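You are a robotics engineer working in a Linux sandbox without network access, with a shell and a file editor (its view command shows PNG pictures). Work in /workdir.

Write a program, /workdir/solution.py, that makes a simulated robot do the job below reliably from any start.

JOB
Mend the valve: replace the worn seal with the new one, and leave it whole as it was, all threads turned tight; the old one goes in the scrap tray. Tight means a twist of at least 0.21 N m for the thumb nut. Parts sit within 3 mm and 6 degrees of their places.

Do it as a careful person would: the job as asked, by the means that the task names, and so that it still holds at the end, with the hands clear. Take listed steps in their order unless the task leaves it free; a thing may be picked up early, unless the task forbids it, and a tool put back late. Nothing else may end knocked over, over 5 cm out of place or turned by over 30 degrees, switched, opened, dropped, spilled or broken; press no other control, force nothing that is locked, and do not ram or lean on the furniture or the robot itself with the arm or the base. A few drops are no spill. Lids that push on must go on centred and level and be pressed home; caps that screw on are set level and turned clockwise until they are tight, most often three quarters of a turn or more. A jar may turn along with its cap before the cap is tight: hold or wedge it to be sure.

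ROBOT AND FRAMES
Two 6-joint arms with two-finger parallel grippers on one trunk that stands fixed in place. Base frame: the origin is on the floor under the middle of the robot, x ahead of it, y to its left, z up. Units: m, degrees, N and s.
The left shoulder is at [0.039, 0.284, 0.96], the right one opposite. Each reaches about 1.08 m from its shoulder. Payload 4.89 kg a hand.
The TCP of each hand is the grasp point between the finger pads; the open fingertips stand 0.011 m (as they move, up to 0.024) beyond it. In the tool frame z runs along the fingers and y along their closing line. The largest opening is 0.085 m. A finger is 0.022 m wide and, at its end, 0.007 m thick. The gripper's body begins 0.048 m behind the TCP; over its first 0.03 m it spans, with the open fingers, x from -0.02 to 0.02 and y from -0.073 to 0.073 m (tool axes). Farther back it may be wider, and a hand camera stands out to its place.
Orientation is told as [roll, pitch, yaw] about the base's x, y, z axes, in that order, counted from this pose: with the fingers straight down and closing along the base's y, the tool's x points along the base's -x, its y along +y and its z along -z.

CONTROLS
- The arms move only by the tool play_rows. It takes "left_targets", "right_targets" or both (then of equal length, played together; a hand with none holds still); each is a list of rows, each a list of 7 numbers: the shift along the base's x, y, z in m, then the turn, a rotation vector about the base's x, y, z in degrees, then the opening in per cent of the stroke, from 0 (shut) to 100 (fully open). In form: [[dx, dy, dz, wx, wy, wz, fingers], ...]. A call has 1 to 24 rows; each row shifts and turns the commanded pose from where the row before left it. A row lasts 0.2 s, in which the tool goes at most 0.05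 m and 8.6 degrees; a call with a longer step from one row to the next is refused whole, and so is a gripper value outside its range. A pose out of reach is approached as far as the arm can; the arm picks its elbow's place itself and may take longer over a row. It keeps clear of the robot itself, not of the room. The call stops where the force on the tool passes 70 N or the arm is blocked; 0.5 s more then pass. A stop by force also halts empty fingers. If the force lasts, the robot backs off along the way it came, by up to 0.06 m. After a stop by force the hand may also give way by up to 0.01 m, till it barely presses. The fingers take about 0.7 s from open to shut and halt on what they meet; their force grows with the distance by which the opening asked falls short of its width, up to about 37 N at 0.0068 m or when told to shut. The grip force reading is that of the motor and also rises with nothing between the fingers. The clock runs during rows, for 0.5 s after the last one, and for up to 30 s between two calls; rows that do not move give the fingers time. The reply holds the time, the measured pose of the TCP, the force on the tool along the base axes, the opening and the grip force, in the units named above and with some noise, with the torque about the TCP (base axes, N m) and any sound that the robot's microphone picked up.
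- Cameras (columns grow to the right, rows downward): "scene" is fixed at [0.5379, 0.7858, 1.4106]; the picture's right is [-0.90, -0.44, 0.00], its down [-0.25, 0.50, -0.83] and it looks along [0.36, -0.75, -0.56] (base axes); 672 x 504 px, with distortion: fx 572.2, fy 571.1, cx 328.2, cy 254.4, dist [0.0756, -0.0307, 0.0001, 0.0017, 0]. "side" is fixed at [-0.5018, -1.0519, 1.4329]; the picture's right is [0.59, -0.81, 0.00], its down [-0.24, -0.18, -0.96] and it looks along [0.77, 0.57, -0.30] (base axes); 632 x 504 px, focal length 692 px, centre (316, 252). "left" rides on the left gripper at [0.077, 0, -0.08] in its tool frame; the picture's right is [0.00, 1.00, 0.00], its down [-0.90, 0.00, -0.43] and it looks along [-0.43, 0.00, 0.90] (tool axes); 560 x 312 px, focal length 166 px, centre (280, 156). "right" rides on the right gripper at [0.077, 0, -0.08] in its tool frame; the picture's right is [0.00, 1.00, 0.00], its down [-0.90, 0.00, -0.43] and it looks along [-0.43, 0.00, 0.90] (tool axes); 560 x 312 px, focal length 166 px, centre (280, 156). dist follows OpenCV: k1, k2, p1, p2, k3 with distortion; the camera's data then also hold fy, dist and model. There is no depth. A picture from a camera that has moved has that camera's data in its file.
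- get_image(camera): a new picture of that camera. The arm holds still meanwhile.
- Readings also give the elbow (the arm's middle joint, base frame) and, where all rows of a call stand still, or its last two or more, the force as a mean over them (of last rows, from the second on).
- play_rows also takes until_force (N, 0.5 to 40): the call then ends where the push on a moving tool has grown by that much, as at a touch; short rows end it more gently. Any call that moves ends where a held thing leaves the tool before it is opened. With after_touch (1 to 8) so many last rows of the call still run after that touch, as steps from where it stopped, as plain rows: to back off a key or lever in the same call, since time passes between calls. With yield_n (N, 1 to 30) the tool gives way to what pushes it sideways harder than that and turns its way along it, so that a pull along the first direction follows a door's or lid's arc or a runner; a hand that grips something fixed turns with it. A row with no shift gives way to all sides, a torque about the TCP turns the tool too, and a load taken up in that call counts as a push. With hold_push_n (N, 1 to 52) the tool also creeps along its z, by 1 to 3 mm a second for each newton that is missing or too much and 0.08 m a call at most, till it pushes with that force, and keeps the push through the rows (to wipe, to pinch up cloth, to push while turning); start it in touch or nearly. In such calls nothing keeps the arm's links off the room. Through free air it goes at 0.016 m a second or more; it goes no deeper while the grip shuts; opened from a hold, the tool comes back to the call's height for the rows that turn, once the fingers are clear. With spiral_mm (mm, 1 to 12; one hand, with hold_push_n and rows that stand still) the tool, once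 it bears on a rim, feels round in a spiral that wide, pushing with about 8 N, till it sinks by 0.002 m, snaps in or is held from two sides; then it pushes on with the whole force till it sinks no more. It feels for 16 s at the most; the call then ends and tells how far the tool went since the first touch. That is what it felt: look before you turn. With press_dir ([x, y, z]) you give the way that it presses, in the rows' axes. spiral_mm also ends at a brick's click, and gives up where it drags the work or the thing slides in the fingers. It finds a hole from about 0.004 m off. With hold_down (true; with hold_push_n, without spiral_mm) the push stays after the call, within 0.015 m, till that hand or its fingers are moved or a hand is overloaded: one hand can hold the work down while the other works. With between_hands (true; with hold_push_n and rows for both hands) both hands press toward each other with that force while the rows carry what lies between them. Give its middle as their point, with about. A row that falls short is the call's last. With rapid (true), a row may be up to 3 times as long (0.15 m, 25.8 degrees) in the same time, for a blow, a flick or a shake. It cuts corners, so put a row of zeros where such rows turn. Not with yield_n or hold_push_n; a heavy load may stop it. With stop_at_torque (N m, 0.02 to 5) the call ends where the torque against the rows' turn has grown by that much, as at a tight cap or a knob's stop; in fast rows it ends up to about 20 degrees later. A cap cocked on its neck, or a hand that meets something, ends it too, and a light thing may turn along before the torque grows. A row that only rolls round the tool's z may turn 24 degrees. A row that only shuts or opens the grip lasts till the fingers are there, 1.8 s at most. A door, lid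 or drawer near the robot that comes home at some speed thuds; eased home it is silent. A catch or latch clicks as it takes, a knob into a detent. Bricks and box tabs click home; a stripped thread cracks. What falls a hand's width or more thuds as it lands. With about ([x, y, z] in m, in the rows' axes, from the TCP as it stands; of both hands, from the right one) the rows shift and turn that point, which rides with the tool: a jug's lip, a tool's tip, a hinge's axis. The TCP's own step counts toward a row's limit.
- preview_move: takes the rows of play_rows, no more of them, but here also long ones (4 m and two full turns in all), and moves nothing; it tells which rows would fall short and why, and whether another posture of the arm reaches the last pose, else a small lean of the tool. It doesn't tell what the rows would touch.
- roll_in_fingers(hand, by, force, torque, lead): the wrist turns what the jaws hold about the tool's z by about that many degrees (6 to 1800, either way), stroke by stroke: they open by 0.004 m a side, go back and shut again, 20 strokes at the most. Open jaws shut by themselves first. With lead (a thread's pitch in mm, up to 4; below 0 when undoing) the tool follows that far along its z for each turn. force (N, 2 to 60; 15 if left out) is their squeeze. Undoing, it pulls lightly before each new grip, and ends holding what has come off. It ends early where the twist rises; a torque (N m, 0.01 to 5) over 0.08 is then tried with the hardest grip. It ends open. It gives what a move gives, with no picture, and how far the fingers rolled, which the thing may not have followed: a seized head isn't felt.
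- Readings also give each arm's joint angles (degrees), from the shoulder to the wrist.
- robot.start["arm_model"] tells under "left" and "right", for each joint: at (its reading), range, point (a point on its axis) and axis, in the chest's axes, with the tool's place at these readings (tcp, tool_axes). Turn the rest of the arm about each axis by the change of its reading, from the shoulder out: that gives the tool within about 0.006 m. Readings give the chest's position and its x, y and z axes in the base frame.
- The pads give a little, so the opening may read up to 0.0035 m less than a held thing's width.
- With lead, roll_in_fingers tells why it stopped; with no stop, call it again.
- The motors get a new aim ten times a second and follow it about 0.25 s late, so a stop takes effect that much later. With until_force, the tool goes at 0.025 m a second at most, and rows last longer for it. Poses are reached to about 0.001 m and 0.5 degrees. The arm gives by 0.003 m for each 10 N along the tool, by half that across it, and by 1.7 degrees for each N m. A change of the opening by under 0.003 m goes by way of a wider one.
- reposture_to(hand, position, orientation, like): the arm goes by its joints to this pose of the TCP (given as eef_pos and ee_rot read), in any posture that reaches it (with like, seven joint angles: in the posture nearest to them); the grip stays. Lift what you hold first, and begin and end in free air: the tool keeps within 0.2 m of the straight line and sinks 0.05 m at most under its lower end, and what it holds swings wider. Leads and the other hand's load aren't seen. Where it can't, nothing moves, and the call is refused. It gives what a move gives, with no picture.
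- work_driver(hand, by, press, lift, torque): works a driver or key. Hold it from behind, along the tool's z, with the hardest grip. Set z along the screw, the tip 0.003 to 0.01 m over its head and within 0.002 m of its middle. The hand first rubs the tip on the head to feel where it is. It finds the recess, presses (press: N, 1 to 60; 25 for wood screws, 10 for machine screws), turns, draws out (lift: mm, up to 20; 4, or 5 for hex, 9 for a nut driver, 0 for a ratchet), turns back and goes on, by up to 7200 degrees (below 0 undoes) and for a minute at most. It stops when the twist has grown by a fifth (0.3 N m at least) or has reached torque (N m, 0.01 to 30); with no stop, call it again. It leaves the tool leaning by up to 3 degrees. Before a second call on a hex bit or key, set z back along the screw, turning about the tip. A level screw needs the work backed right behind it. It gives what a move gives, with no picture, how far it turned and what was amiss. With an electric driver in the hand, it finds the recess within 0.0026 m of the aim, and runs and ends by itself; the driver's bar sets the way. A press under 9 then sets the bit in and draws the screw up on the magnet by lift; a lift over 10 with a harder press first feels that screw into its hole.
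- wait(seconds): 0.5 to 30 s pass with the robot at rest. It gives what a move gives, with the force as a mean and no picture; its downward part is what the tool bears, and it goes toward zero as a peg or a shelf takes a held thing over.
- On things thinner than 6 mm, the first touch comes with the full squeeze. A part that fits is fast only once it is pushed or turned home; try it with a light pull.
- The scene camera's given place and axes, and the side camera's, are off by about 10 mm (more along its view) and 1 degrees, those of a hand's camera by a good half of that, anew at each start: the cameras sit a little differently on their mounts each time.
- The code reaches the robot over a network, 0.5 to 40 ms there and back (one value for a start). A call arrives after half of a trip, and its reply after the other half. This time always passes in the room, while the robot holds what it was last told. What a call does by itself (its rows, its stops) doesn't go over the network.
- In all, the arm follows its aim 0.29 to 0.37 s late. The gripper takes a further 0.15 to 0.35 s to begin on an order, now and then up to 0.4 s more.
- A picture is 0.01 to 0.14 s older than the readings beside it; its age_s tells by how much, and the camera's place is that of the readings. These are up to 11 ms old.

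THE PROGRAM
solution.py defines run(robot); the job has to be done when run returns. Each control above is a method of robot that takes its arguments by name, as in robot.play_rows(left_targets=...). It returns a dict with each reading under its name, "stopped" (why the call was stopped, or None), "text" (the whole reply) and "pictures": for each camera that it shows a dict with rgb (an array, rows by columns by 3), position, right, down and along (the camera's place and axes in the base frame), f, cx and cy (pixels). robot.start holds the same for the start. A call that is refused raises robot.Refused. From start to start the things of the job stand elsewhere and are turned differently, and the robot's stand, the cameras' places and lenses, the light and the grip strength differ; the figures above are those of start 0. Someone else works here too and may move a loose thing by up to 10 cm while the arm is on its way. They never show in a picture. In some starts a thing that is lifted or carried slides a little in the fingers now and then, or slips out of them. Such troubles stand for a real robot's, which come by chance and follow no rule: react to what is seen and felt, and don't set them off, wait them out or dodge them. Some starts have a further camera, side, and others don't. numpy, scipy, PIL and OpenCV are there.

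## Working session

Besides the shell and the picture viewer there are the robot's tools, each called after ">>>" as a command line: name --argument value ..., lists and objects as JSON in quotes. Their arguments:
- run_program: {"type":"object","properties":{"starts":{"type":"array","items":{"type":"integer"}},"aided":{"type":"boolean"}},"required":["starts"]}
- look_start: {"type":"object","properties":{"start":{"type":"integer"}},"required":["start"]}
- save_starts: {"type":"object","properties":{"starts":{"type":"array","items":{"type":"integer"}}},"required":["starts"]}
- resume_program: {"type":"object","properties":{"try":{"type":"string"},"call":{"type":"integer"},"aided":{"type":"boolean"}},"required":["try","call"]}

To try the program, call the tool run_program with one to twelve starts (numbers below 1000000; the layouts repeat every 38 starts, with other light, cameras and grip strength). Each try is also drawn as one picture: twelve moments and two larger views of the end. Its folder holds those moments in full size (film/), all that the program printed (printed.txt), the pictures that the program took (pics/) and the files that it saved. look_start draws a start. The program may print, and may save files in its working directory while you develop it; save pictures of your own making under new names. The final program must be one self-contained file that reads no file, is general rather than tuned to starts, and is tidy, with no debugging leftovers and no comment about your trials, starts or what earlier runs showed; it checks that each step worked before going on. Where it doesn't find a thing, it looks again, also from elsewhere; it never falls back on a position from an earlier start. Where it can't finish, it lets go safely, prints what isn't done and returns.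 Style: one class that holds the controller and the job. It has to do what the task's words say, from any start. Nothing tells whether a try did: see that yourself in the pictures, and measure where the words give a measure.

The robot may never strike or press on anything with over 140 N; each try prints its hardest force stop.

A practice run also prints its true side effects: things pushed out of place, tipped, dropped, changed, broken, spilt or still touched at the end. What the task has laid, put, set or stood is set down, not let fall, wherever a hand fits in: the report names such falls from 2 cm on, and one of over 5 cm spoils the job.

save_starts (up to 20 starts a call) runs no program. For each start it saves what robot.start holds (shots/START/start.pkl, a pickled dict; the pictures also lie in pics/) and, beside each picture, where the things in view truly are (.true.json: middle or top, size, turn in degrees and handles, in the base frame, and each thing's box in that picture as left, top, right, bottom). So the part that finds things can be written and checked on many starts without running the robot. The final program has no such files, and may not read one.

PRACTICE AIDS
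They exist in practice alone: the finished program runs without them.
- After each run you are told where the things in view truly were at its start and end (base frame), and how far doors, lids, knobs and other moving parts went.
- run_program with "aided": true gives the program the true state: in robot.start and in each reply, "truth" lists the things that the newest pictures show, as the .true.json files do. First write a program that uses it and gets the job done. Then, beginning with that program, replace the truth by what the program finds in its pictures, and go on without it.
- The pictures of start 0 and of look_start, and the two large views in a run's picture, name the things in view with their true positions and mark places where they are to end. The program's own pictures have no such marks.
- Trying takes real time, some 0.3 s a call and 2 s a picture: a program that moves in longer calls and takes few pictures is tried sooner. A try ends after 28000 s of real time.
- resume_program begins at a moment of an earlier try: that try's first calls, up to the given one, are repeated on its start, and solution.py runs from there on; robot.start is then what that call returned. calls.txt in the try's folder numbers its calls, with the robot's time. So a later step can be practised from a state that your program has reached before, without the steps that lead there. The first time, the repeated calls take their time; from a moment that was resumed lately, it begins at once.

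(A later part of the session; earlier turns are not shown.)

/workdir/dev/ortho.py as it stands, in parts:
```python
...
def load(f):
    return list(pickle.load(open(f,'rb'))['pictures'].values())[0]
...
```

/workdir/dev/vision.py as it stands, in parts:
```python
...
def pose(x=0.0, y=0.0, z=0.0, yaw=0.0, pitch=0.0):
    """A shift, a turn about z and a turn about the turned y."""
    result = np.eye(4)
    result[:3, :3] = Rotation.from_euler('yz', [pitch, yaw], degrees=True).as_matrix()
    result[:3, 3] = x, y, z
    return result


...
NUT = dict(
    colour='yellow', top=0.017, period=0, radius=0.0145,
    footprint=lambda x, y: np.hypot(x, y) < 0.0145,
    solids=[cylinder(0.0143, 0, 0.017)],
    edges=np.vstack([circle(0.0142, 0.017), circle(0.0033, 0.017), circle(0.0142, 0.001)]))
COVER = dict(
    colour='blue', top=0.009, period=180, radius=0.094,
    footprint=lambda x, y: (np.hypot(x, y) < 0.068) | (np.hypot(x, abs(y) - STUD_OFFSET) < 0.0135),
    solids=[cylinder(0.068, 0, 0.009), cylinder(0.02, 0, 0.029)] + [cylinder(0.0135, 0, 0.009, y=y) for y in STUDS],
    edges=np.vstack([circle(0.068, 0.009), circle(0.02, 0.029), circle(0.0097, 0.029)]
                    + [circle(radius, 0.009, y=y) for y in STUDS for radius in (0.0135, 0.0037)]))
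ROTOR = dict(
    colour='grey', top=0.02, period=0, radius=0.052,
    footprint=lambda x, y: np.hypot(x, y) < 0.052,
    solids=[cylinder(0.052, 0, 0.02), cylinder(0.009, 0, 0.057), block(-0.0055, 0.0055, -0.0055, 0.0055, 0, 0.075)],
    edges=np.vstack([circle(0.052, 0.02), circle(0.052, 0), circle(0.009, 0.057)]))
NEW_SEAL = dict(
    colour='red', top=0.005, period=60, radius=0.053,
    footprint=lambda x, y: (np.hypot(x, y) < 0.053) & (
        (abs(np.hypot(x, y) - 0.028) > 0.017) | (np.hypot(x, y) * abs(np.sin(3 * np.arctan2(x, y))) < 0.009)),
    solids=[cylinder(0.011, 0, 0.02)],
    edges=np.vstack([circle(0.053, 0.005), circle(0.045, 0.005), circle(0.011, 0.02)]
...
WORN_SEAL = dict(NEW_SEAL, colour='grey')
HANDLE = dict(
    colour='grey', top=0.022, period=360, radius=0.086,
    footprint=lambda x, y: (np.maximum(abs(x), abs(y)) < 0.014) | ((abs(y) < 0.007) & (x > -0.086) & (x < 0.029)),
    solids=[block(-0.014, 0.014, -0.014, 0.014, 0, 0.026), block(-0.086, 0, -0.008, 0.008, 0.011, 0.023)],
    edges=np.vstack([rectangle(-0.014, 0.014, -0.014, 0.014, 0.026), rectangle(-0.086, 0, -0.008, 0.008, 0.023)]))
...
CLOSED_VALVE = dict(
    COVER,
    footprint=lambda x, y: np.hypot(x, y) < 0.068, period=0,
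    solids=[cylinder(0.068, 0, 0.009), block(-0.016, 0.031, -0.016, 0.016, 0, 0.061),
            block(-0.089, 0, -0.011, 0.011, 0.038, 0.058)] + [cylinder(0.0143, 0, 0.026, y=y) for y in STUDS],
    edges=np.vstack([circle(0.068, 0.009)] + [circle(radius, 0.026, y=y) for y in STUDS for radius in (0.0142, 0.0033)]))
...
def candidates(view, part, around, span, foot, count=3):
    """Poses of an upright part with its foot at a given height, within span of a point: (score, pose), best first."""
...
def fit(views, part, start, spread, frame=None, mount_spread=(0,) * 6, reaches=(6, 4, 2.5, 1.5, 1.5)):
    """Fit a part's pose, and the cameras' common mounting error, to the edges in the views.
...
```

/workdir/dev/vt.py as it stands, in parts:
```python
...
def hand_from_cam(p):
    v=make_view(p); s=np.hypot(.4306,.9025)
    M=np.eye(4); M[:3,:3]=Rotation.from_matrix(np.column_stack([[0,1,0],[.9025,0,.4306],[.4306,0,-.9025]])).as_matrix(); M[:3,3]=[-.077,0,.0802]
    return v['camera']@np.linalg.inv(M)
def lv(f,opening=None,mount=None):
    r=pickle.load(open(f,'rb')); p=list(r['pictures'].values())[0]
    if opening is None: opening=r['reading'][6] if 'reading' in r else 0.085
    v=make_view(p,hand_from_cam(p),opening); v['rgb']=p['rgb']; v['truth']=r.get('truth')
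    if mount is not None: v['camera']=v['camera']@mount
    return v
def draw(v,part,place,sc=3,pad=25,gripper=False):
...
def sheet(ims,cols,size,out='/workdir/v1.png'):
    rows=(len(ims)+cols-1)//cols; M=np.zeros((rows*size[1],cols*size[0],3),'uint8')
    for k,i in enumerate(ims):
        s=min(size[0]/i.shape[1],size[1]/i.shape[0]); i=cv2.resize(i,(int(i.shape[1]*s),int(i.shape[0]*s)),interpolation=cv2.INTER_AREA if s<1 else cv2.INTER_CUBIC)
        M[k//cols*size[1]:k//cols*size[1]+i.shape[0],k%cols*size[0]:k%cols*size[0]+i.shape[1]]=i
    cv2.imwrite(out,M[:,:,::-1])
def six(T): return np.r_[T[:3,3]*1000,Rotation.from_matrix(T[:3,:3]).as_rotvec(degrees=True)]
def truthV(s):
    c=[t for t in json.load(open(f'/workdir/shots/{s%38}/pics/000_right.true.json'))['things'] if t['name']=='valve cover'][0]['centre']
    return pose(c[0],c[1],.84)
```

View /workdir/v1.png

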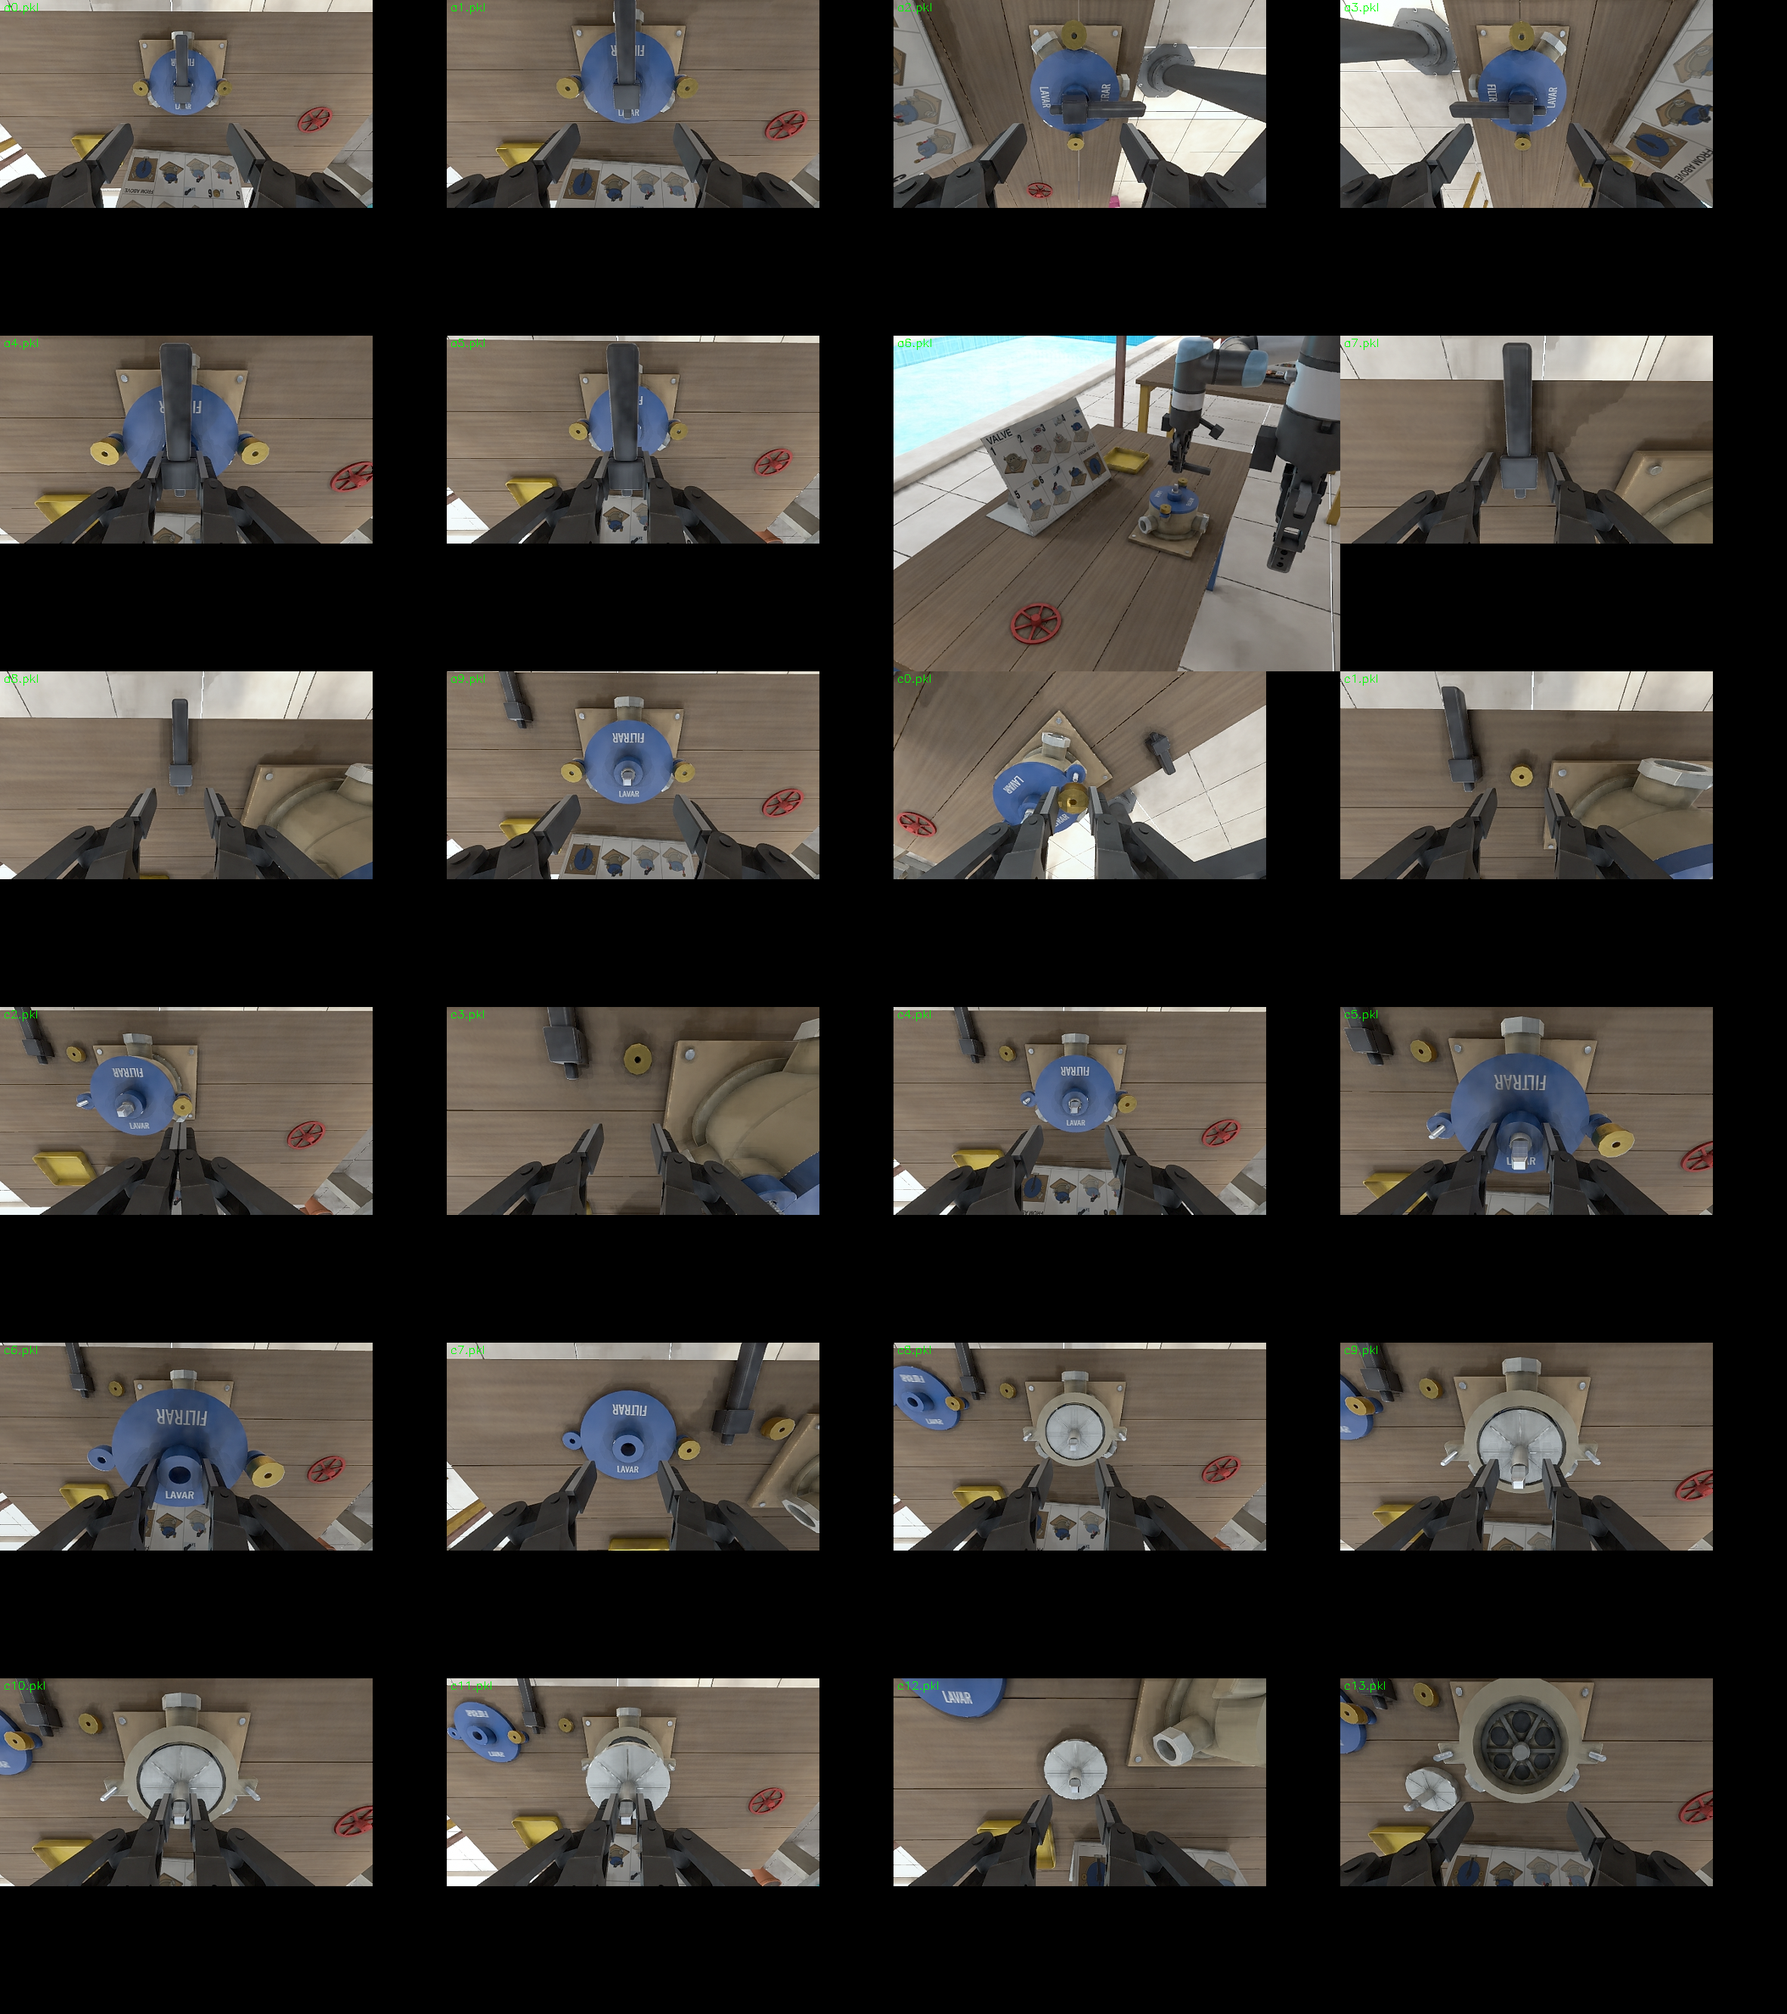

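```bash
cd /workdir && cat > dev/t2.py <<'E'
exec(open('/workdir/dev/vt.py').read())
M=pickle.load(open('dev/mounts.pkl','rb'))
R='runs/'
cases=[('004_start0/a8','valve handle',HANDLE,.05),('004_start0/a7','valve handle',HANDLE,.047),('004_start0/a5','valve handle',HANDLE,.028),('004_start0/a1','valve handle',HANDLE,.085),
('007_start0/c3','thumb nut',NUT,.047),('007_start0/c0','thumb nut',NUT,.028),('007_start0/c7','valve cover',COVER,.06),('007_start0/c6','valve cover',COVER,.04),
('007_start0/c12','valve rotor',ROTOR,.042),('009_start0/e0','valve rotor',ROTOR,.034),('009_start0/e1','valve rotor',ROTOR,.011),('007_start0/c9','valve rotor',ROTOR,.042),
('007_start0/c13','worn seal',WORN_SEAL,.085),('008_start0/d3','worn seal',WORN_SEAL,.022),('008_start0/d6','new seal',NEW_SEAL,.042),('008_start0/d9','new seal',NEW_SEAL,.022)]
ims=[]
for f,name,part,op in cases:
    h='left' if name=='new seal' else 'right'
    v=lv(R+f+'.pkl',op,M[0,h])
    c=[t for t in v['truth'] if t['name']==name]; t=min(c,key=lambda t:np.linalg.norm(np.array(t['centre'])-v['hand'][:3,3]))
    P=pose(*t['centre'][:2],t['foot_top_z'][0],t['yaw']+90)
    if part is HANDLE:
        P=pose(*t['centre'],t['yaw']+90,-t['tilt'])@pose(.0285,0,-.013)
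    Q,_,q=fit([v],part,P,[.003,.003,.002,2,2,5])
    cs=candidates(v,part,P[:3,3],.08,P[2,3])
    print(f,name,t['size'],t['tilt'],t['yaw'],'fit-truth',six(np.linalg.inv(P)@Q),round(q,2),'cands',[(round(float(s),2),six(np.linalg.inv(P)@c)[[0,1,5]].round().tolist()) for s,c in cs])
    ims.append(draw(v,part,P,sc=5,pad=18))
sheet(ims,4,(480,480))
E
python dev/t2.py
```

```text
004_start0/a8 valve handle [0.028, 0.115, 0.026] 8 -90.0 fit-truth [ 0.09 -0.01 -1.   -0.19 -1.17 -0.05] 0.75 cands [(0.69, [-2.0, 0.0, 0.0]), (0.49, [-75.0, 2.0, -180.0]), (0.39, [-77.0, -80.0, 90.0])]
004_start0/a7 valve handle [0.028, 0.115, 0.026] 8 -90.0 fit-truth [-1.04  0.44 -0.11 -0.19  2.1  -0.15] 0.84 cands [(0.79, [-79.0, -39.0, 96.0]), (0.75, [-79.0, 54.0, -96.0]), (0.7, [-2.0, 0.0, 0.0])]
004_start0/a5 valve handle [0.028, 0.115, 0.026] 2 -90.0 fit-truth [ 0.4   0.34 -1.29 -0.15  2.08 -0.15] 0.67 cands [(0.68, [-11.0, 0.0, 0.0]), (0.58, [41.0, 0.0, 0.0]), (0.54, [-60.0, 2.0, 0.0])]
004_start0/a1 valve handle [0.028, 0.115, 0.026] 2 -90.0 fit-truth [-1.35  0.36 -0.06 -0.41  2.42  0.16] 0.76 cands [(0.83, [-2.0, 0.0, 0.0]), (0.67, [-58.0, 2.0, -180.0]), (0.27, [47.0, -2.0, 0.0])]
007_start0/c3 thumb nut [0.029, 0.029, 0.017] 0 176.0 fit-truth [-0.57 -0.12 -0.03  0.03 -0.11  0.  ] 0.9 cands [(0.92, [-1.0, -0.0, 94.0]), (0.21, [9.0, -10.0, 94.0]), (0.2, [-5.0, -13.0, 94.0])]
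007_start0/c0 thumb nut [0.029, 0.029, 0.017] 1 -44.0 fit-truth [ 0.54  2.23 -0.28  0.1  -0.01 -0.  ] 0.76 cands [(0.9, [-0.0, 0.0, -46.0]), (0.37, [-13.0, -5.0, -46.0]), (0.35, [14.0, -1.0, -46.0])]
007_start0/c7 valve cover [0.187, 0.136, 0.029] 0 -92.0 fit-truth [-0.27  0.74  0.59 -0.12  0.18 -0.45] 0.86 cands [(0.88, [-0.0, 0.0, 2.0]), (0.31, [18.0, -51.0, 74.0]), (0.27, [22.0, 50.0, -76.0])]
007_start0/c6 valve cover [0.187, 0.136, 0.029] 0 -92.0 fit-truth [ 0.4   0.37  0.57 -0.34  0.21  0.15] 0.79 cands [(0.89, [0.0, 0.0, 2.0]), (0.41, [37.0, -41.0, 86.0]), (0.36, [36.0, 41.0, -88.0])]
007_start0/c12 valve rotor [0.104, 0.104, 0.075] 0 -90.0 fit-truth [-0.12  0.56 -0.75  0.47  0.81  0.03] 0.82 cands [(0.95, [0.0, 0.0, 0.0]), (0.31, [23.0, 23.0, 0.0]), (0.28, [18.0, -27.0, 0.0])]
009_start0/e0 valve rotor [0.104, 0.104, 0.075] 0 -90.0 fit-truth [-0.52  0.15 -1.33  0.03 -0.4  -0.02] 0.8 cands [(0.96, [0.0, 0.0, 0.0]), (0.28, [32.0, -1.0, 0.0]), (0.28, [16.0, 29.0, 0.0])]
009_start0/e1 valve rotor [0.104, 0.104, 0.075] 1 -90.0 fit-truth [ 0.68 -0.05  0.01 -0.65 -1.91 -0.03] 0.74 cands [(0.74, [0.0, 0.0, 0.0]), (0.36, [-18.0, -27.0, 0.0]), (0.35, [-16.0, 29.0, 0.0])]
007_start0/c9 valve rotor [0.104, 0.104, 0.075] 0 -90.0 fit-truth [ 1.35 -0.12 -1.62 -0.05  0.63 -2.89] 0.85 cands [(0.43, [-16.0, -5.0, 0.0]), (0.35, [3.0, 22.0, 0.0]), (0.35, [14.0, -21.0, 0.0])]
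007_start0/c13 worn seal [0.106, 0.106, 0.02] 0 -90.0 fit-truth [ 0.35  0.55  0.72 -0.14 -0.17 -0.09] 0.77 cands [(0.4, [-1.0, 0.0, -30.0])]
008_start0/d3 worn seal [0.106, 0.106, 0.02] 0 -90.0 fit-truth [-0.21  0.24  1.11 -0.37  0.02  0.04] 0.65 cands [(0.55, [1.0, 0.0, 0.0]), (0.24, [-45.0, -32.0, 6.0]), (0.23, [58.0, 80.0, 0.0])]
008_start0/d6 new seal [0.106, 0.106, 0.02] 0 47.0 fit-truth [ 0.26 -0.99  1.22  0.2   0.48 -0.11] 0.88 cands [(0.86, [1.0, -1.0, -119.0]), (0.26, [48.0, 26.0, -119.0]), (0.26, [48.0, -28.0, -119.0])]
008_start0/d9 new seal [0.106, 0.106, 0.02] 0 90.0 fit-truth [ 0.47 -0.59 -0.08  0.41  1.14 -0.1 ] 0.72 cands [(0.88, [1.0, 0.0, -180.0]), (0.25, [49.0, 28.0, -180.0]), (0.23, [-45.0, 28.0, -180.0])]
```

View /workdir/v1.png

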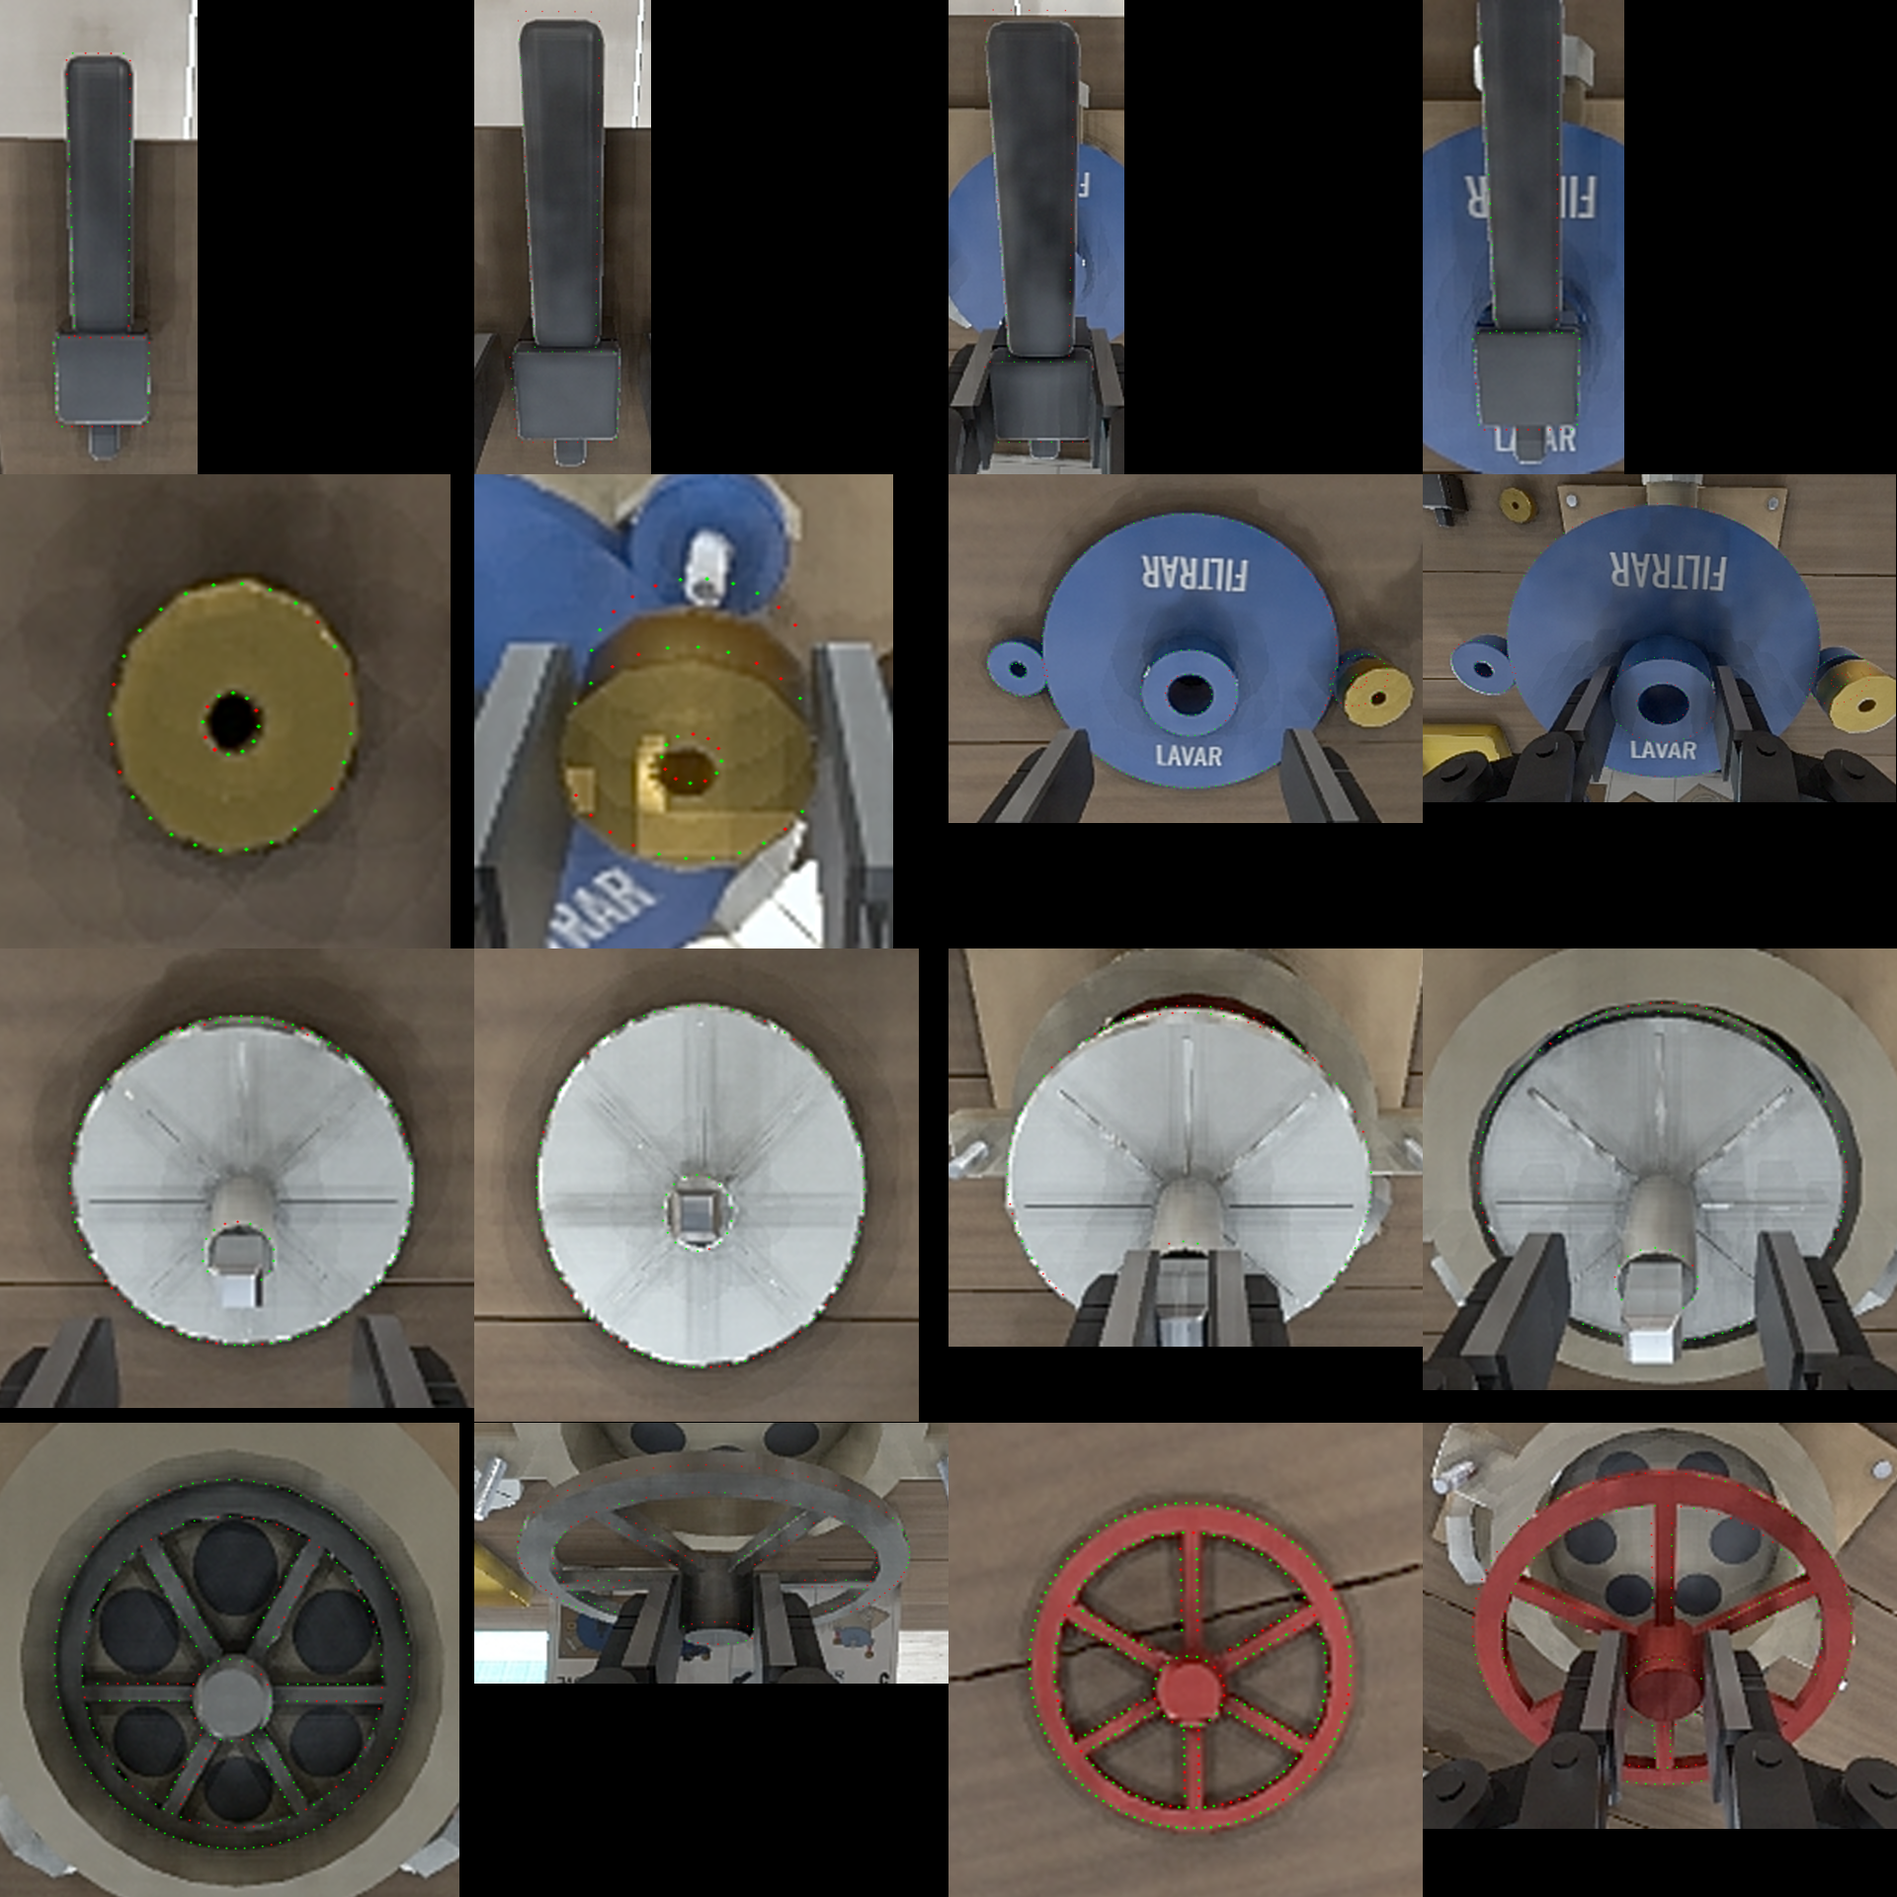

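```bash
cd /workdir && cat > dev/t3.py <<'E'
exec(open('/workdir/dev/vt.py').read())
M=pickle.load(open('dev/mounts.pkl','rb'))
for s in (0,1,2,11,15,16,25,32):
    V=truthV(s)
    for h in ('right','left'):
        out=[]
        for i in range(7):
            v=lv(f'runs/013_start{s}/{h}{i}.pkl',None,M[s,h])
            P,_,q=fit([v],CLOSED_VALVE,V,[.003,.003,.003,0,0,2])
            out.append('%4.1f %4.1f %4.1f'%tuple(six(np.linalg.inv(V)@P)[:3]))
        print('%2d'%s,h[0],' | '.join(out))
# readings against camera place
for s in (0,1,2,11):
    for i in range(7):
        r=pickle.load(open(f'runs/013_start{s}/right{i}.pkl','rb')); H=hand_from_cam(r['pictures']['right'])
        print((H[:3,3]-r['reading'][:3])*1000,end=' ')
    print()
for s in range(8):
    st=pickle.load(open(f'shots/{s}/start.pkl','rb'))
    for h in ('left','right'):
        H=np.eye(4); H[:3,:3]=Rotation.from_euler('xyz',st[h+'_ee_rot'],degrees=True).as_matrix(); H[:3,3]=st[h+'_eef_pos']
        print(six(np.linalg.inv(H)@hand_from_cam(st['pictures'][h])),end=' ')
    print()
E
python dev/t3.py
```

```text
 0 r  0.5  0.3  0.4 |  0.4  0.0  0.1 |  0.5  0.2  0.3 |  0.4  0.2  0.4 |  0.5  0.1  0.5 |  0.1 -0.1  0.5 |  0.2 -0.1 -0.3
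 0 l  0.4  0.2  0.1 |  0.1 -0.3  0.3 |  0.3 -0.1 -0.3 |  0.3 -0.2  0.2 |  0.2 -0.1  0.0 |  0.3  0.0  0.3 |  0.6 -0.1  0.1
 1 r  0.8 -1.1  1.1 |  0.8 -1.0  0.8 |  0.9 -1.0  0.9 |  0.8 -1.2  1.1 |  0.9 -1.2  1.0 |  0.8 -1.0  1.2 |  0.8 -1.4  0.8
 1 l  0.2 -1.0  0.4 |  0.3 -0.8  0.6 |  0.5 -1.0  0.4 |  0.1 -0.9  0.7 |  0.3 -1.0  0.8 |  0.1 -0.9  1.3 |  0.5 -0.8  0.1
 2 r -0.6 -1.1 -0.6 | -0.6 -1.5 -0.1 | -0.6 -1.3 -0.1 | -0.6 -1.4  0.4 | -0.7 -1.3  0.7 | -0.3 -1.4 -0.2 | -0.4 -1.4 -0.3
 2 l -0.9 -0.3  0.0 | -0.8 -0.4 -0.0 | -0.5 -0.4  0.5 | -0.4 -0.3  0.0 | -0.7 -0.4  0.3 | -0.6 -0.4 -0.0 | -0.7 -0.0 -0.5
11 r  0.7  0.4  0.3 |  1.0  0.2  0.5 |  0.7  0.4  0.1 |  0.9  0.3  0.5 |  0.8  0.5  0.7 |  0.7  0.5  0.6 |  0.7  0.3  0.4
11 l  0.4 -0.3 -0.1 |  0.5 -0.3 -0.3 |  0.4 -0.1 -0.4 |  0.4 -0.3 -0.0 |  0.7 -0.2 -0.4 |  0.4 -0.4  0.2 |  0.5 -0.4 -0.5
15 r -1.1 -0.5  0.4 | -1.0 -0.8  0.7 | -0.9 -0.4  0.7 | -1.2 -0.6  0.8 | -0.8 -0.7  0.6 | -1.1 -0.7  0.8 | -1.0 -0.6  0.1
15 l -0.6  0.1  0.2 | -0.4  0.4  0.0 | -0.3  0.1  0.3 | -0.6  0.2  0.5 | -0.4  0.0 -0.1 | -0.6 -0.1  0.8 | -0.4  0.2 -0.1
16 r  0.2 -0.8 -0.1 |  0.2 -0.7  0.1 |  0.3 -0.8  0.0 |  0.2 -1.0  0.5 |  0.2 -0.9  0.7 |  0.2 -0.7  0.3 |  0.1 -1.0  0.3
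16 l -0.1 -0.6 -0.7 | -0.4 -0.7 -0.2 |  0.3 -0.5 -0.8 | -0.0 -0.8  0.1 | -0.2 -1.1  0.2 | -0.3 -0.9  0.2 | -0.2 -0.8 -0.6
25 r -0.4  0.2  0.5 | -0.5  0.2  0.6 | -0.5  0.1  0.7 | -0.4  0.1  1.0 | -0.5  0.1  1.0 | -0.5 -0.2  1.0 | -0.3 -0.3  0.2
25 l  0.2  0.4  0.6 |  0.3  0.3  1.0 | -0.1  0.3  0.9 |  0.2  0.6  1.1 | -0.1  0.5  0.9 | -0.4  0.0  1.0 | -0.3  0.4  1.0
32 r  0.8 -0.6  0.1 |  0.9 -0.7  0.3 |  1.1 -0.4 -0.2 |  0.8 -0.7  0.2 |  1.0 -0.6  0.2 |  0.8 -0.4  0.6 |  1.0 -0.5  0.2
32 l  0.2 -0.8  0.6 |  0.6 -0.7  0.4 |  0.5 -0.9  0.2 |  0.4 -1.0  0.2 |  0.3 -0.8  0.4 |  0.3 -0.9  0.7 |  0.6 -0.8  0.4
[0.33 0.56 0.53] [0.12 0.72 0.12] [0.1  0.68 0.23] [0.34 0.72 0.05] [0.46 0.35 0.16] [0.58 0.53 0.39] [0.21 0.61 0.32] 
[ 0.81 -0.52  0.61] [ 0.4  -0.45  0.4 ] [ 0.56 -0.67  0.13] [ 0.72 -0.54  0.53] [ 1.08 -0.83  0.49] [ 0.97 -0.44  0.25] [ 0.52 -0.84  0.3 ] 
[-0.19 -0.76  0.02] [-0.43 -0.89  0.08] [-0.74 -0.75  0.17] [-0.31 -0.77  0.21] [-0.36 -0.72  0.53] [ 0.05 -0.94  0.17] [-0.19 -0.97 -0.04] 
[ 0.52  0.39 -0.07] [0.89 0.15 0.7 ] [0.76 0.2  0.25] [1.06 0.23 0.56] [0.67 0.45 0.46] [0.83 0.36 0.3 ] [0.51 0.37 0.25] 
[ 0.47  0.22  0.07  0.02 -0.05 -0.08] [ 0.35  0.78  0.15  0.04 -0.04 -0.05] 
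[ 0.1  -0.49  0.29 -0.07 -0.07  0.08] [ 0.61 -0.8   0.5  -0.03 -0.07  0.13] 
[-0.47 -0.08 -0.16 -0.13  0.12 -0.08] [-0.39 -0.64  0.32 -0.1   0.14 -0.08] 
[-0.01 -0.01 -0.11 -0.02  0.08  0.01] [ 0.26 -0.62  0.07 -0.02  0.1   0.11] 
[-0.05 -0.44  0.05 -0.01  0.04 -0.1 ] [ 0.67 -0.28  0.47 -0.02  0.12 -0.05] 
[-0.17 -0.11  0.32 -0.13 -0.02 -0.02] [-0.55 -0.65  0.45 -0.14 -0.04  0.03] 
[-0.36  0.1   0.15  0.02  0.12  0.05] [-0.07 -0.61 -0.07  0.03  0.05  0.03] 
[-0.35  0.2  -0.05 -0.    0.04 -0.07] [-0.88 -0.17  0.22  0.02  0.06 -0.07] 
```

```bash
cd /workdir
cat dev/e7.py; echo; echo -----; cat dev/e8.py; echo ----; cut -c1-260 runs/011_start0/printed.txt | head -70
```

```text
def run(robot):
    d=D(robot); h='right'
    V=np.array([0.75,-0.1,0])
    d.op[h]=50
    d.grip(h,0)
    for i in range(16):
        d.rows(h,[[0,0,0,0,0,-1.0,0]]+[[0,0,0,0,0,0,0]]*5); print(d.last[h+'_ee_rot'],d.last[h+'_torque'],d.last[h+'_opening'],d.extra())
        if i%4==3: d.pic(h,'tmp'); print(d.find('thumb nut',V+[0,-0.08,0])['yaw'])
    d.rows(h,[[0,0,0,0,0,1.0,0]]); d.grip(h,55); d.by(h,[0,0,0.06])
    P,N=np.array([0.75,-0.268,0]),V+[0,0.08,0]
    d.go(h,P+[0,0,0.93],ori(0)); d.go(h,P+[0,0,0.80]); d.fine(h,P+[0,0,0.7665],ori(0)); d.grip(h,0); d.by(h,[0,0,0.16])
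    d.go(h,N+[0,0,0.925],ori(0)); d.go(h,N+[0,0,0.90],ori(140))
    d.fine(h,N+[0.002,0.001,0.892],ori(140),tag='over')
    d.rows(h,[[0,0,0,0,0,0,0]]*3,hold_push_n=5,spiral_mm=3); d.show(h,'spiral'); d.pic(h,'g0'); d.truth(['thumb nut'])
    for k in range(9):
        d.rows(h,[[0,0,-20/360000,0,0,-20,0]]*14,stop_at_torque=0.12); d.show(h,'turn')
        if d.last['stopped']: break
        d.rows(h,[[0,0,0,0,0,0,50]]); d.op[h]=50
        d.rows(h,[[0,0,0,0,0,20,50]]*14); z=d.pose(h)[0][2]
        d.fine(h,N+[0,0,z],ori(140))
        d.rows(h,[[0,0,0,0,0,0,0]]); d.show(h,'shut'); d.pic(h,'tmp'); t=d.find('thumb nut',N); print(t['centre'],t['yaw'],t['tilt'])
    for i in range(20):
        d.rows(h,[[0,0,0,0,0,-2.0,0]]+[[0,0,0,0,0,0,0]]*5); print(d.last[h+'_ee_rot'],d.last[h+'_torque'],d.last[h+'_opening'],d.extra())
        if abs(d.last[h+'_torque'][2])>0.35: break
    d.rows(h,[[0,0,0,0,0,1.0,0]]); d.grip(h,55); d.by(h,[0,0,0.08]); d.move(h,None,ori(0))
    # handle
    P=np.array([0.67,-0.32,0])
    d.go(h,P+[0,0,0.95]); d.go(h,P+[0.03,0,0.83]); d.pic(h,'g1'); d.truth(['valve handle'])
    d.go(h,P+[0,0,0.80],ori(0,6)); d.fine(h,P+[-0.0025,0,0.7665],ori(0,6)); d.grip(h,0); d.pic(h,'g2'); d.truth(['valve handle'])
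    d.by(h,[0,0,0.17]); d.go(h,V+[0,0,0.935],ori(0)); d.pic(h,'g3'); d.truth(['valve handle'])
    d.fine(h,V+[0,0,0.923],ori(0),tag='over')
    d.by(h,[0,0,-0.03],until_force=3,step=0.002,tag='down'); d.pic(h,'g4'); d.truth(['valve handle'])
    d.rows(h,[[0,0,0,0,0,0,0]]*3,hold_push_n=5,spiral_mm=3); d.show(h,'spiral'); d.pic(h,'g5'); d.truth(['valve handle','valve rotor'])
    d.grip(h,55); d.by(h,[0,0,0.06]); d.pic(h,'g6'); d.truth()

-----
def run(robot):
    d=D(robot); h='right'
    V=np.array([0.75,-0.1,0]); N=V+[0,0.08,0]
    d.op[h]=55
    d.rows(h,[[0,0,0,0,0,20,55]]*12); d.fine(h,N+[0,0,0.8735],ori(135))
    d.last=robot.roll_in_fingers(hand=h,by=900,force=15,lead=1.0,torque=0.08); d.show(h,'roll')
    d.op[h]=55
    d.rows(h,[[0,0,0,0,0,0,55]])
    y=d.last[h+'_ee_rot'][2]; n=int((120-y)//20)
    if n>0: d.rows(h,[[0,0,0,0,0,(120-y)/n,55]]*n)
    d.fine(h,N+[0,0,0.8735],ori(120))
    d.pic(h,'tmp'); print(d.find('thumb nut',N))
    g=29
    d.rows(h,[[0,0,0,0,0,0,g]]); d.rows(h,[[0,0,0,0,0,0,g]]*4); print(d.last['text'])
    for i in range(60):
        d.rows(h,[[0,0,0,0,0,-3.0,g]]+[[0,0,0,0,0,0,g]]*2); T=[d.last[h+'_torque']]; ex=d.extra()
        for k in range(3): d.rows(h,[[0,0,0,0,0,0,g]]); T.append(d.last[h+'_torque'])
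        T=np.array(T)
        y=''
        if i%3==2: d.pic(h,'tmp'); y=d.find('thumb nut',N)['yaw']
        print(d.last[h+'_ee_rot'][2],T[:,2],'xy',np.abs(T[:,:2]).max(),d.last[h+'_opening'],d.last[h+'_grasp_force'],y,ex)
        if i==13: g=0
        if any('crack' in e for e in ex): break
----
grip t 1031.1 [0.7498, -0.1802, 0.8737] [0.3, 0.2, 6.5] F [1.3, 0.8, 0.0] T [0.26, 0.19, -0.06] op 0.0266 37.1 stop  []
[0.3, 0.2, 6.0] [0.31, -0.08, -0.03] 0.0266 []
[0.3, 0.2, 5.1] [-0.41, 0.04, 0.26] 0.0266 []
[0.3, 0.1, 4.2] [-0.08, -0.05, 0.22] 0.0266 []
[0.2, 0.1, 3.1] [0.33, 0.04, 0.15] 0.0266 []
117.0
[0.2, 0.1, 2.0] [0.11, -0.19, 0.36] 0.0266 []
[0.1, 0.1, 1.3] [0.19, 0.15, 0.24] 0.027 []
[0.1, 0.2, 0.3] [0.31, -0.21, 0.31] 0.027 []
[0.0, 0.1, -0.7] [0.19, -0.18, 0.38] 0.027 []
114.0
[0.4, 0.3, -1.7] [-0.46, 0.17, 0.37] 0.027 []
[0.3, 0.2, -2.6] [-0.26, 0.18, 0.33] 0.027 []
[0.3, 0.2, -3.6] [-0.15, -0.05, 0.5] 0.027 []
[0.2, 0.2, -4.5] [-0.19, 0.15, 0.33] 0.027 []
112.0
[0.2, 0.2, -5.5] [0.1, -0.16, 0.42] 0.027 []
[0.2, 0.2, -6.6] [0.25, -0.07, 0.3] 0.0277 []
[0.2, 0.2, -7.6] [-0.22, 0.16, 0.31] 0.0277 []
[0.2, 0.2, -8.5] [-0.22, 0.05, 0.34] 0.0277 []
110.0
grip t 1063.7 [0.7499, -0.1803, 0.8738] [0.1, 0.2, -8.4] F [-0.4, 0.7, -0.5] T [-0.01, -0.02, 0.01] op 0.0463 0.0 stop  []
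grip t 1074.5 [0.7498, -0.2683, 0.7664] [-0.3, 0.2, 0.4] F [0.3, -0.5, -0.7] T [-0.04, -0.02, 0.01] op 0.0284 36.6 stop  []
over t 1085.7 [0.752, -0.0188, 0.892] [0.1, 0.0, 140.0] F [-0.2, 1.4, -0.1] T [0.02, -0.02, 0.01] op 0.0284 36.5 stop  []
spiral t 1090.7 [0.7504, -0.0206, 0.8811] [0.1, 0.0, 140.1] F [0.5, -0.4, 0.4] T [-0.02, -0.03, 0.03] op 0.0279 37.0 stop stopped in row 3 (right hand): it sank and bears again, or is held fro ['the right tool went since the first touch: [-0.0017, -0.0019, -0.
    thumb nut [0.75, -0.02, 0.863] [0.029, 0.029, 0.017] -144.0 0 [0.855, 0.872]
    thumb nut [0.75, -0.18, 0.857] [0.029, 0.029, 0.017] 110.0 0 [0.849, 0.866]
turn t 1094.1 [0.7504, -0.0201, 0.88] [-0.1, 0.1, -140.1] F [-0.5, 0.2, 3.1] T [-0.04, 0.0, 0.04] op 0.0279 37.1 stop  []
shut t 1101.6 [0.7498, -0.0203, 0.8801] [-0.2, 0.3, 139.9] F [0.1, -0.3, 2.4] T [-0.04, 0.01, -0.01] op 0.0271 36.7 stop  []
[0.75, -0.02, 0.863] -64.0 0
turn t 1105.0 [0.7501, -0.0201, 0.8797] [-0.1, 0.1, -140.5] F [0.6, -0.3, 3.0] T [-0.01, -0.01, 0.02] op 0.0271 36.8 stop  []
shut t 1114.7 [0.7499, -0.0203, 0.8777] [-0.2, 0.1, 140.2] F [-0.5, -0.6, 2.0] T [0.0, 0.02, -0.03] op 0.0283 36.8 stop  []
[0.75, -0.02, 0.862] 16.0 0
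turn t 1118.1 [0.75, -0.0204, 0.877] [-0.2, 0.1, -139.9] F [0.5, 0.1, 3.3] T [-0.04, -0.02, 0.02] op 0.0283 36.7 stop  []
shut t 1128.0 [0.7496, -0.0199, 0.8761] [0.3, 0.0, 140.0] F [-1.0, -0.7, 0.3] T [0.02, -0.03, 0.02] op 0.0286 36.7 stop  []
[0.75, -0.02, 0.861] 95.0 0
turn t 1131.5 [0.7495, -0.0208, 0.8753] [0.3, -0.4, -140.3] F [-5.7, -5.1, 1.2] T [0.01, -0.01, -0.01] op 0.0286 36.8 stop  []
shut t 1142.8 [0.7502, -0.0205, 0.8751] [0.0, 0.0, 139.9] F [-0.2, 0.2, 0.2] T [-0.01, -0.01, 0.02] op 0.0282 36.2 stop  []
[0.75, -0.02, 0.86] 175.0 0
turn t 1146.2 [0.7502, -0.0203, 0.8744] [0.1, 0.0, -140.1] F [-0.1, -1.3, 4.0] T [0.03, 0.08, 0.05] op 0.0282 36.7 stop  []
shut t 1153.3 [0.7498, -0.02, 0.8737] [-0.2, 0.0, 140.1] F [-1.6, -1.7, 0.4] T [0.0, -0.03, 0.06] op 0.0268 36.9 stop  []
[0.75, -0.02, 0.859] -106.0 0
turn t 1156.2 [0.7503, -0.0206, 0.8732] [-0.4, -0.2, -66.7] F [-1.5, 0.8, 0.5] T [0.0, 0.0, -0.03] op 0.0268 36.8 stop stopped in row 12 (right hand): the torque grew by the amount asked; t []
[-0.4, -0.3, -68.5] [-0.01, -0.02, 0.07] 0.0268 []
[-0.3, -0.3, -70.4] [0.0, 0.0, 0.02] 0.0268 []
[-0.3, -0.3, -72.4] [-0.02, 0.0, 0.02] 0.0268 []
[-0.3, -0.4, -74.6] [-0.01, 0.0, 0.0] 0.0268 []
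[-0.3, -0.4, -76.3] [0.0, 0.0, 0.02] 0.0268 []
[-0.3, -0.4, -78.4] [0.0, 0.0, 0.01] 0.0268 []
[-0.3, -0.4, -80.6] [0.0, -0.01, 0.01] 0.0268 []
[-0.3, -0.4, -82.5] [0.01, -0.01, 0.01] 0.0268 []
[-0.3, -0.4, -84.3] [0.02, -0.02, 0.02] 0.0268 []
[-0.3, -0.4, -86.3] [0.01, 0.0, 0.01] 0.0268 []
[-0.3, -0.4, -88.2] [0.03, -0.03, 0.02] 0.0268 []
[-0.2, -0.3, -90.6] [-0.24, -0.16, 0.05] 0.0268 []
[-0.1, -0.3, -92.5] [-0.01, -0.06, 0.0] 0.0268 []
[-0.1, -0.3, -94.5] [-0.24, -0.19, -0.02] 0.0268 []
[0.0, -0.2, -96.5] [-0.25, -0.16, 0.0] 0.0268 []
[0.0, -0.3, -98.4] [0.03, -0.27, 0.04] 0.0268 []
[0.0, -0.3, -100.4] [-0.24, -0.14, 0.03] 0.0268 []
[0.0, -0.2, -102.7] [-0.25, -0.18, 0.02] 0.0268 []
[0.0, -0.2, -104.5] [-0.23, -0.15, 0.04] 0.0268 []
[0.0, -0.2, -106.7] [-0.22, -0.2, 0.0] 0.0268 []
grip t 1195.9 [0.75, -0.0208, 0.8732] [-0.4, 0.0, -105.4] F [0.9, -0.4, -0.1] T [-0.02, 0.01, 0.0] op 0.0468 0.0 stop  []
    valve handle [0.64, -0.32, 0.751] [0.028, 0.115, 0.026] -90.0 8 [0.73, 0.772]
grip t 1214.1 [0.6672, -0.32, 0.7672] [0.0, -5.9, -0.3] F [-0.7, 0.5, 0.9] T [0.0, 0.0, -0.02] op 0.028 37.0 stop  []
    valve handle [0.64, -0.32, 0.751] [0.028, 0.115, 0.026] -90.0 8 [0.73, 0.772]
    valve handle [0.721, -0.101, 0.922] [0.028, 0.115, 0.026] -90.0 2 [0.907, 0.938]
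over t 1222.6 [0.749, -0.0997, 0.9233] [0.0, 0.1, -0.1] F [-0.6, -0.5, 0.0] T [0.02, -0.03, -0.01] op 0.028 36.9 stop  []
down t 1226.2 [0.7504, -0.0996, 0.8994] [0.0, 0.1, -0.1] F [0.2, -0.6, 0.6] T [0.01, 0.0, -0.01] op 0.028 36.7 stop stopped in row 15 (right hand): the force on the tool changed by as mu []
```

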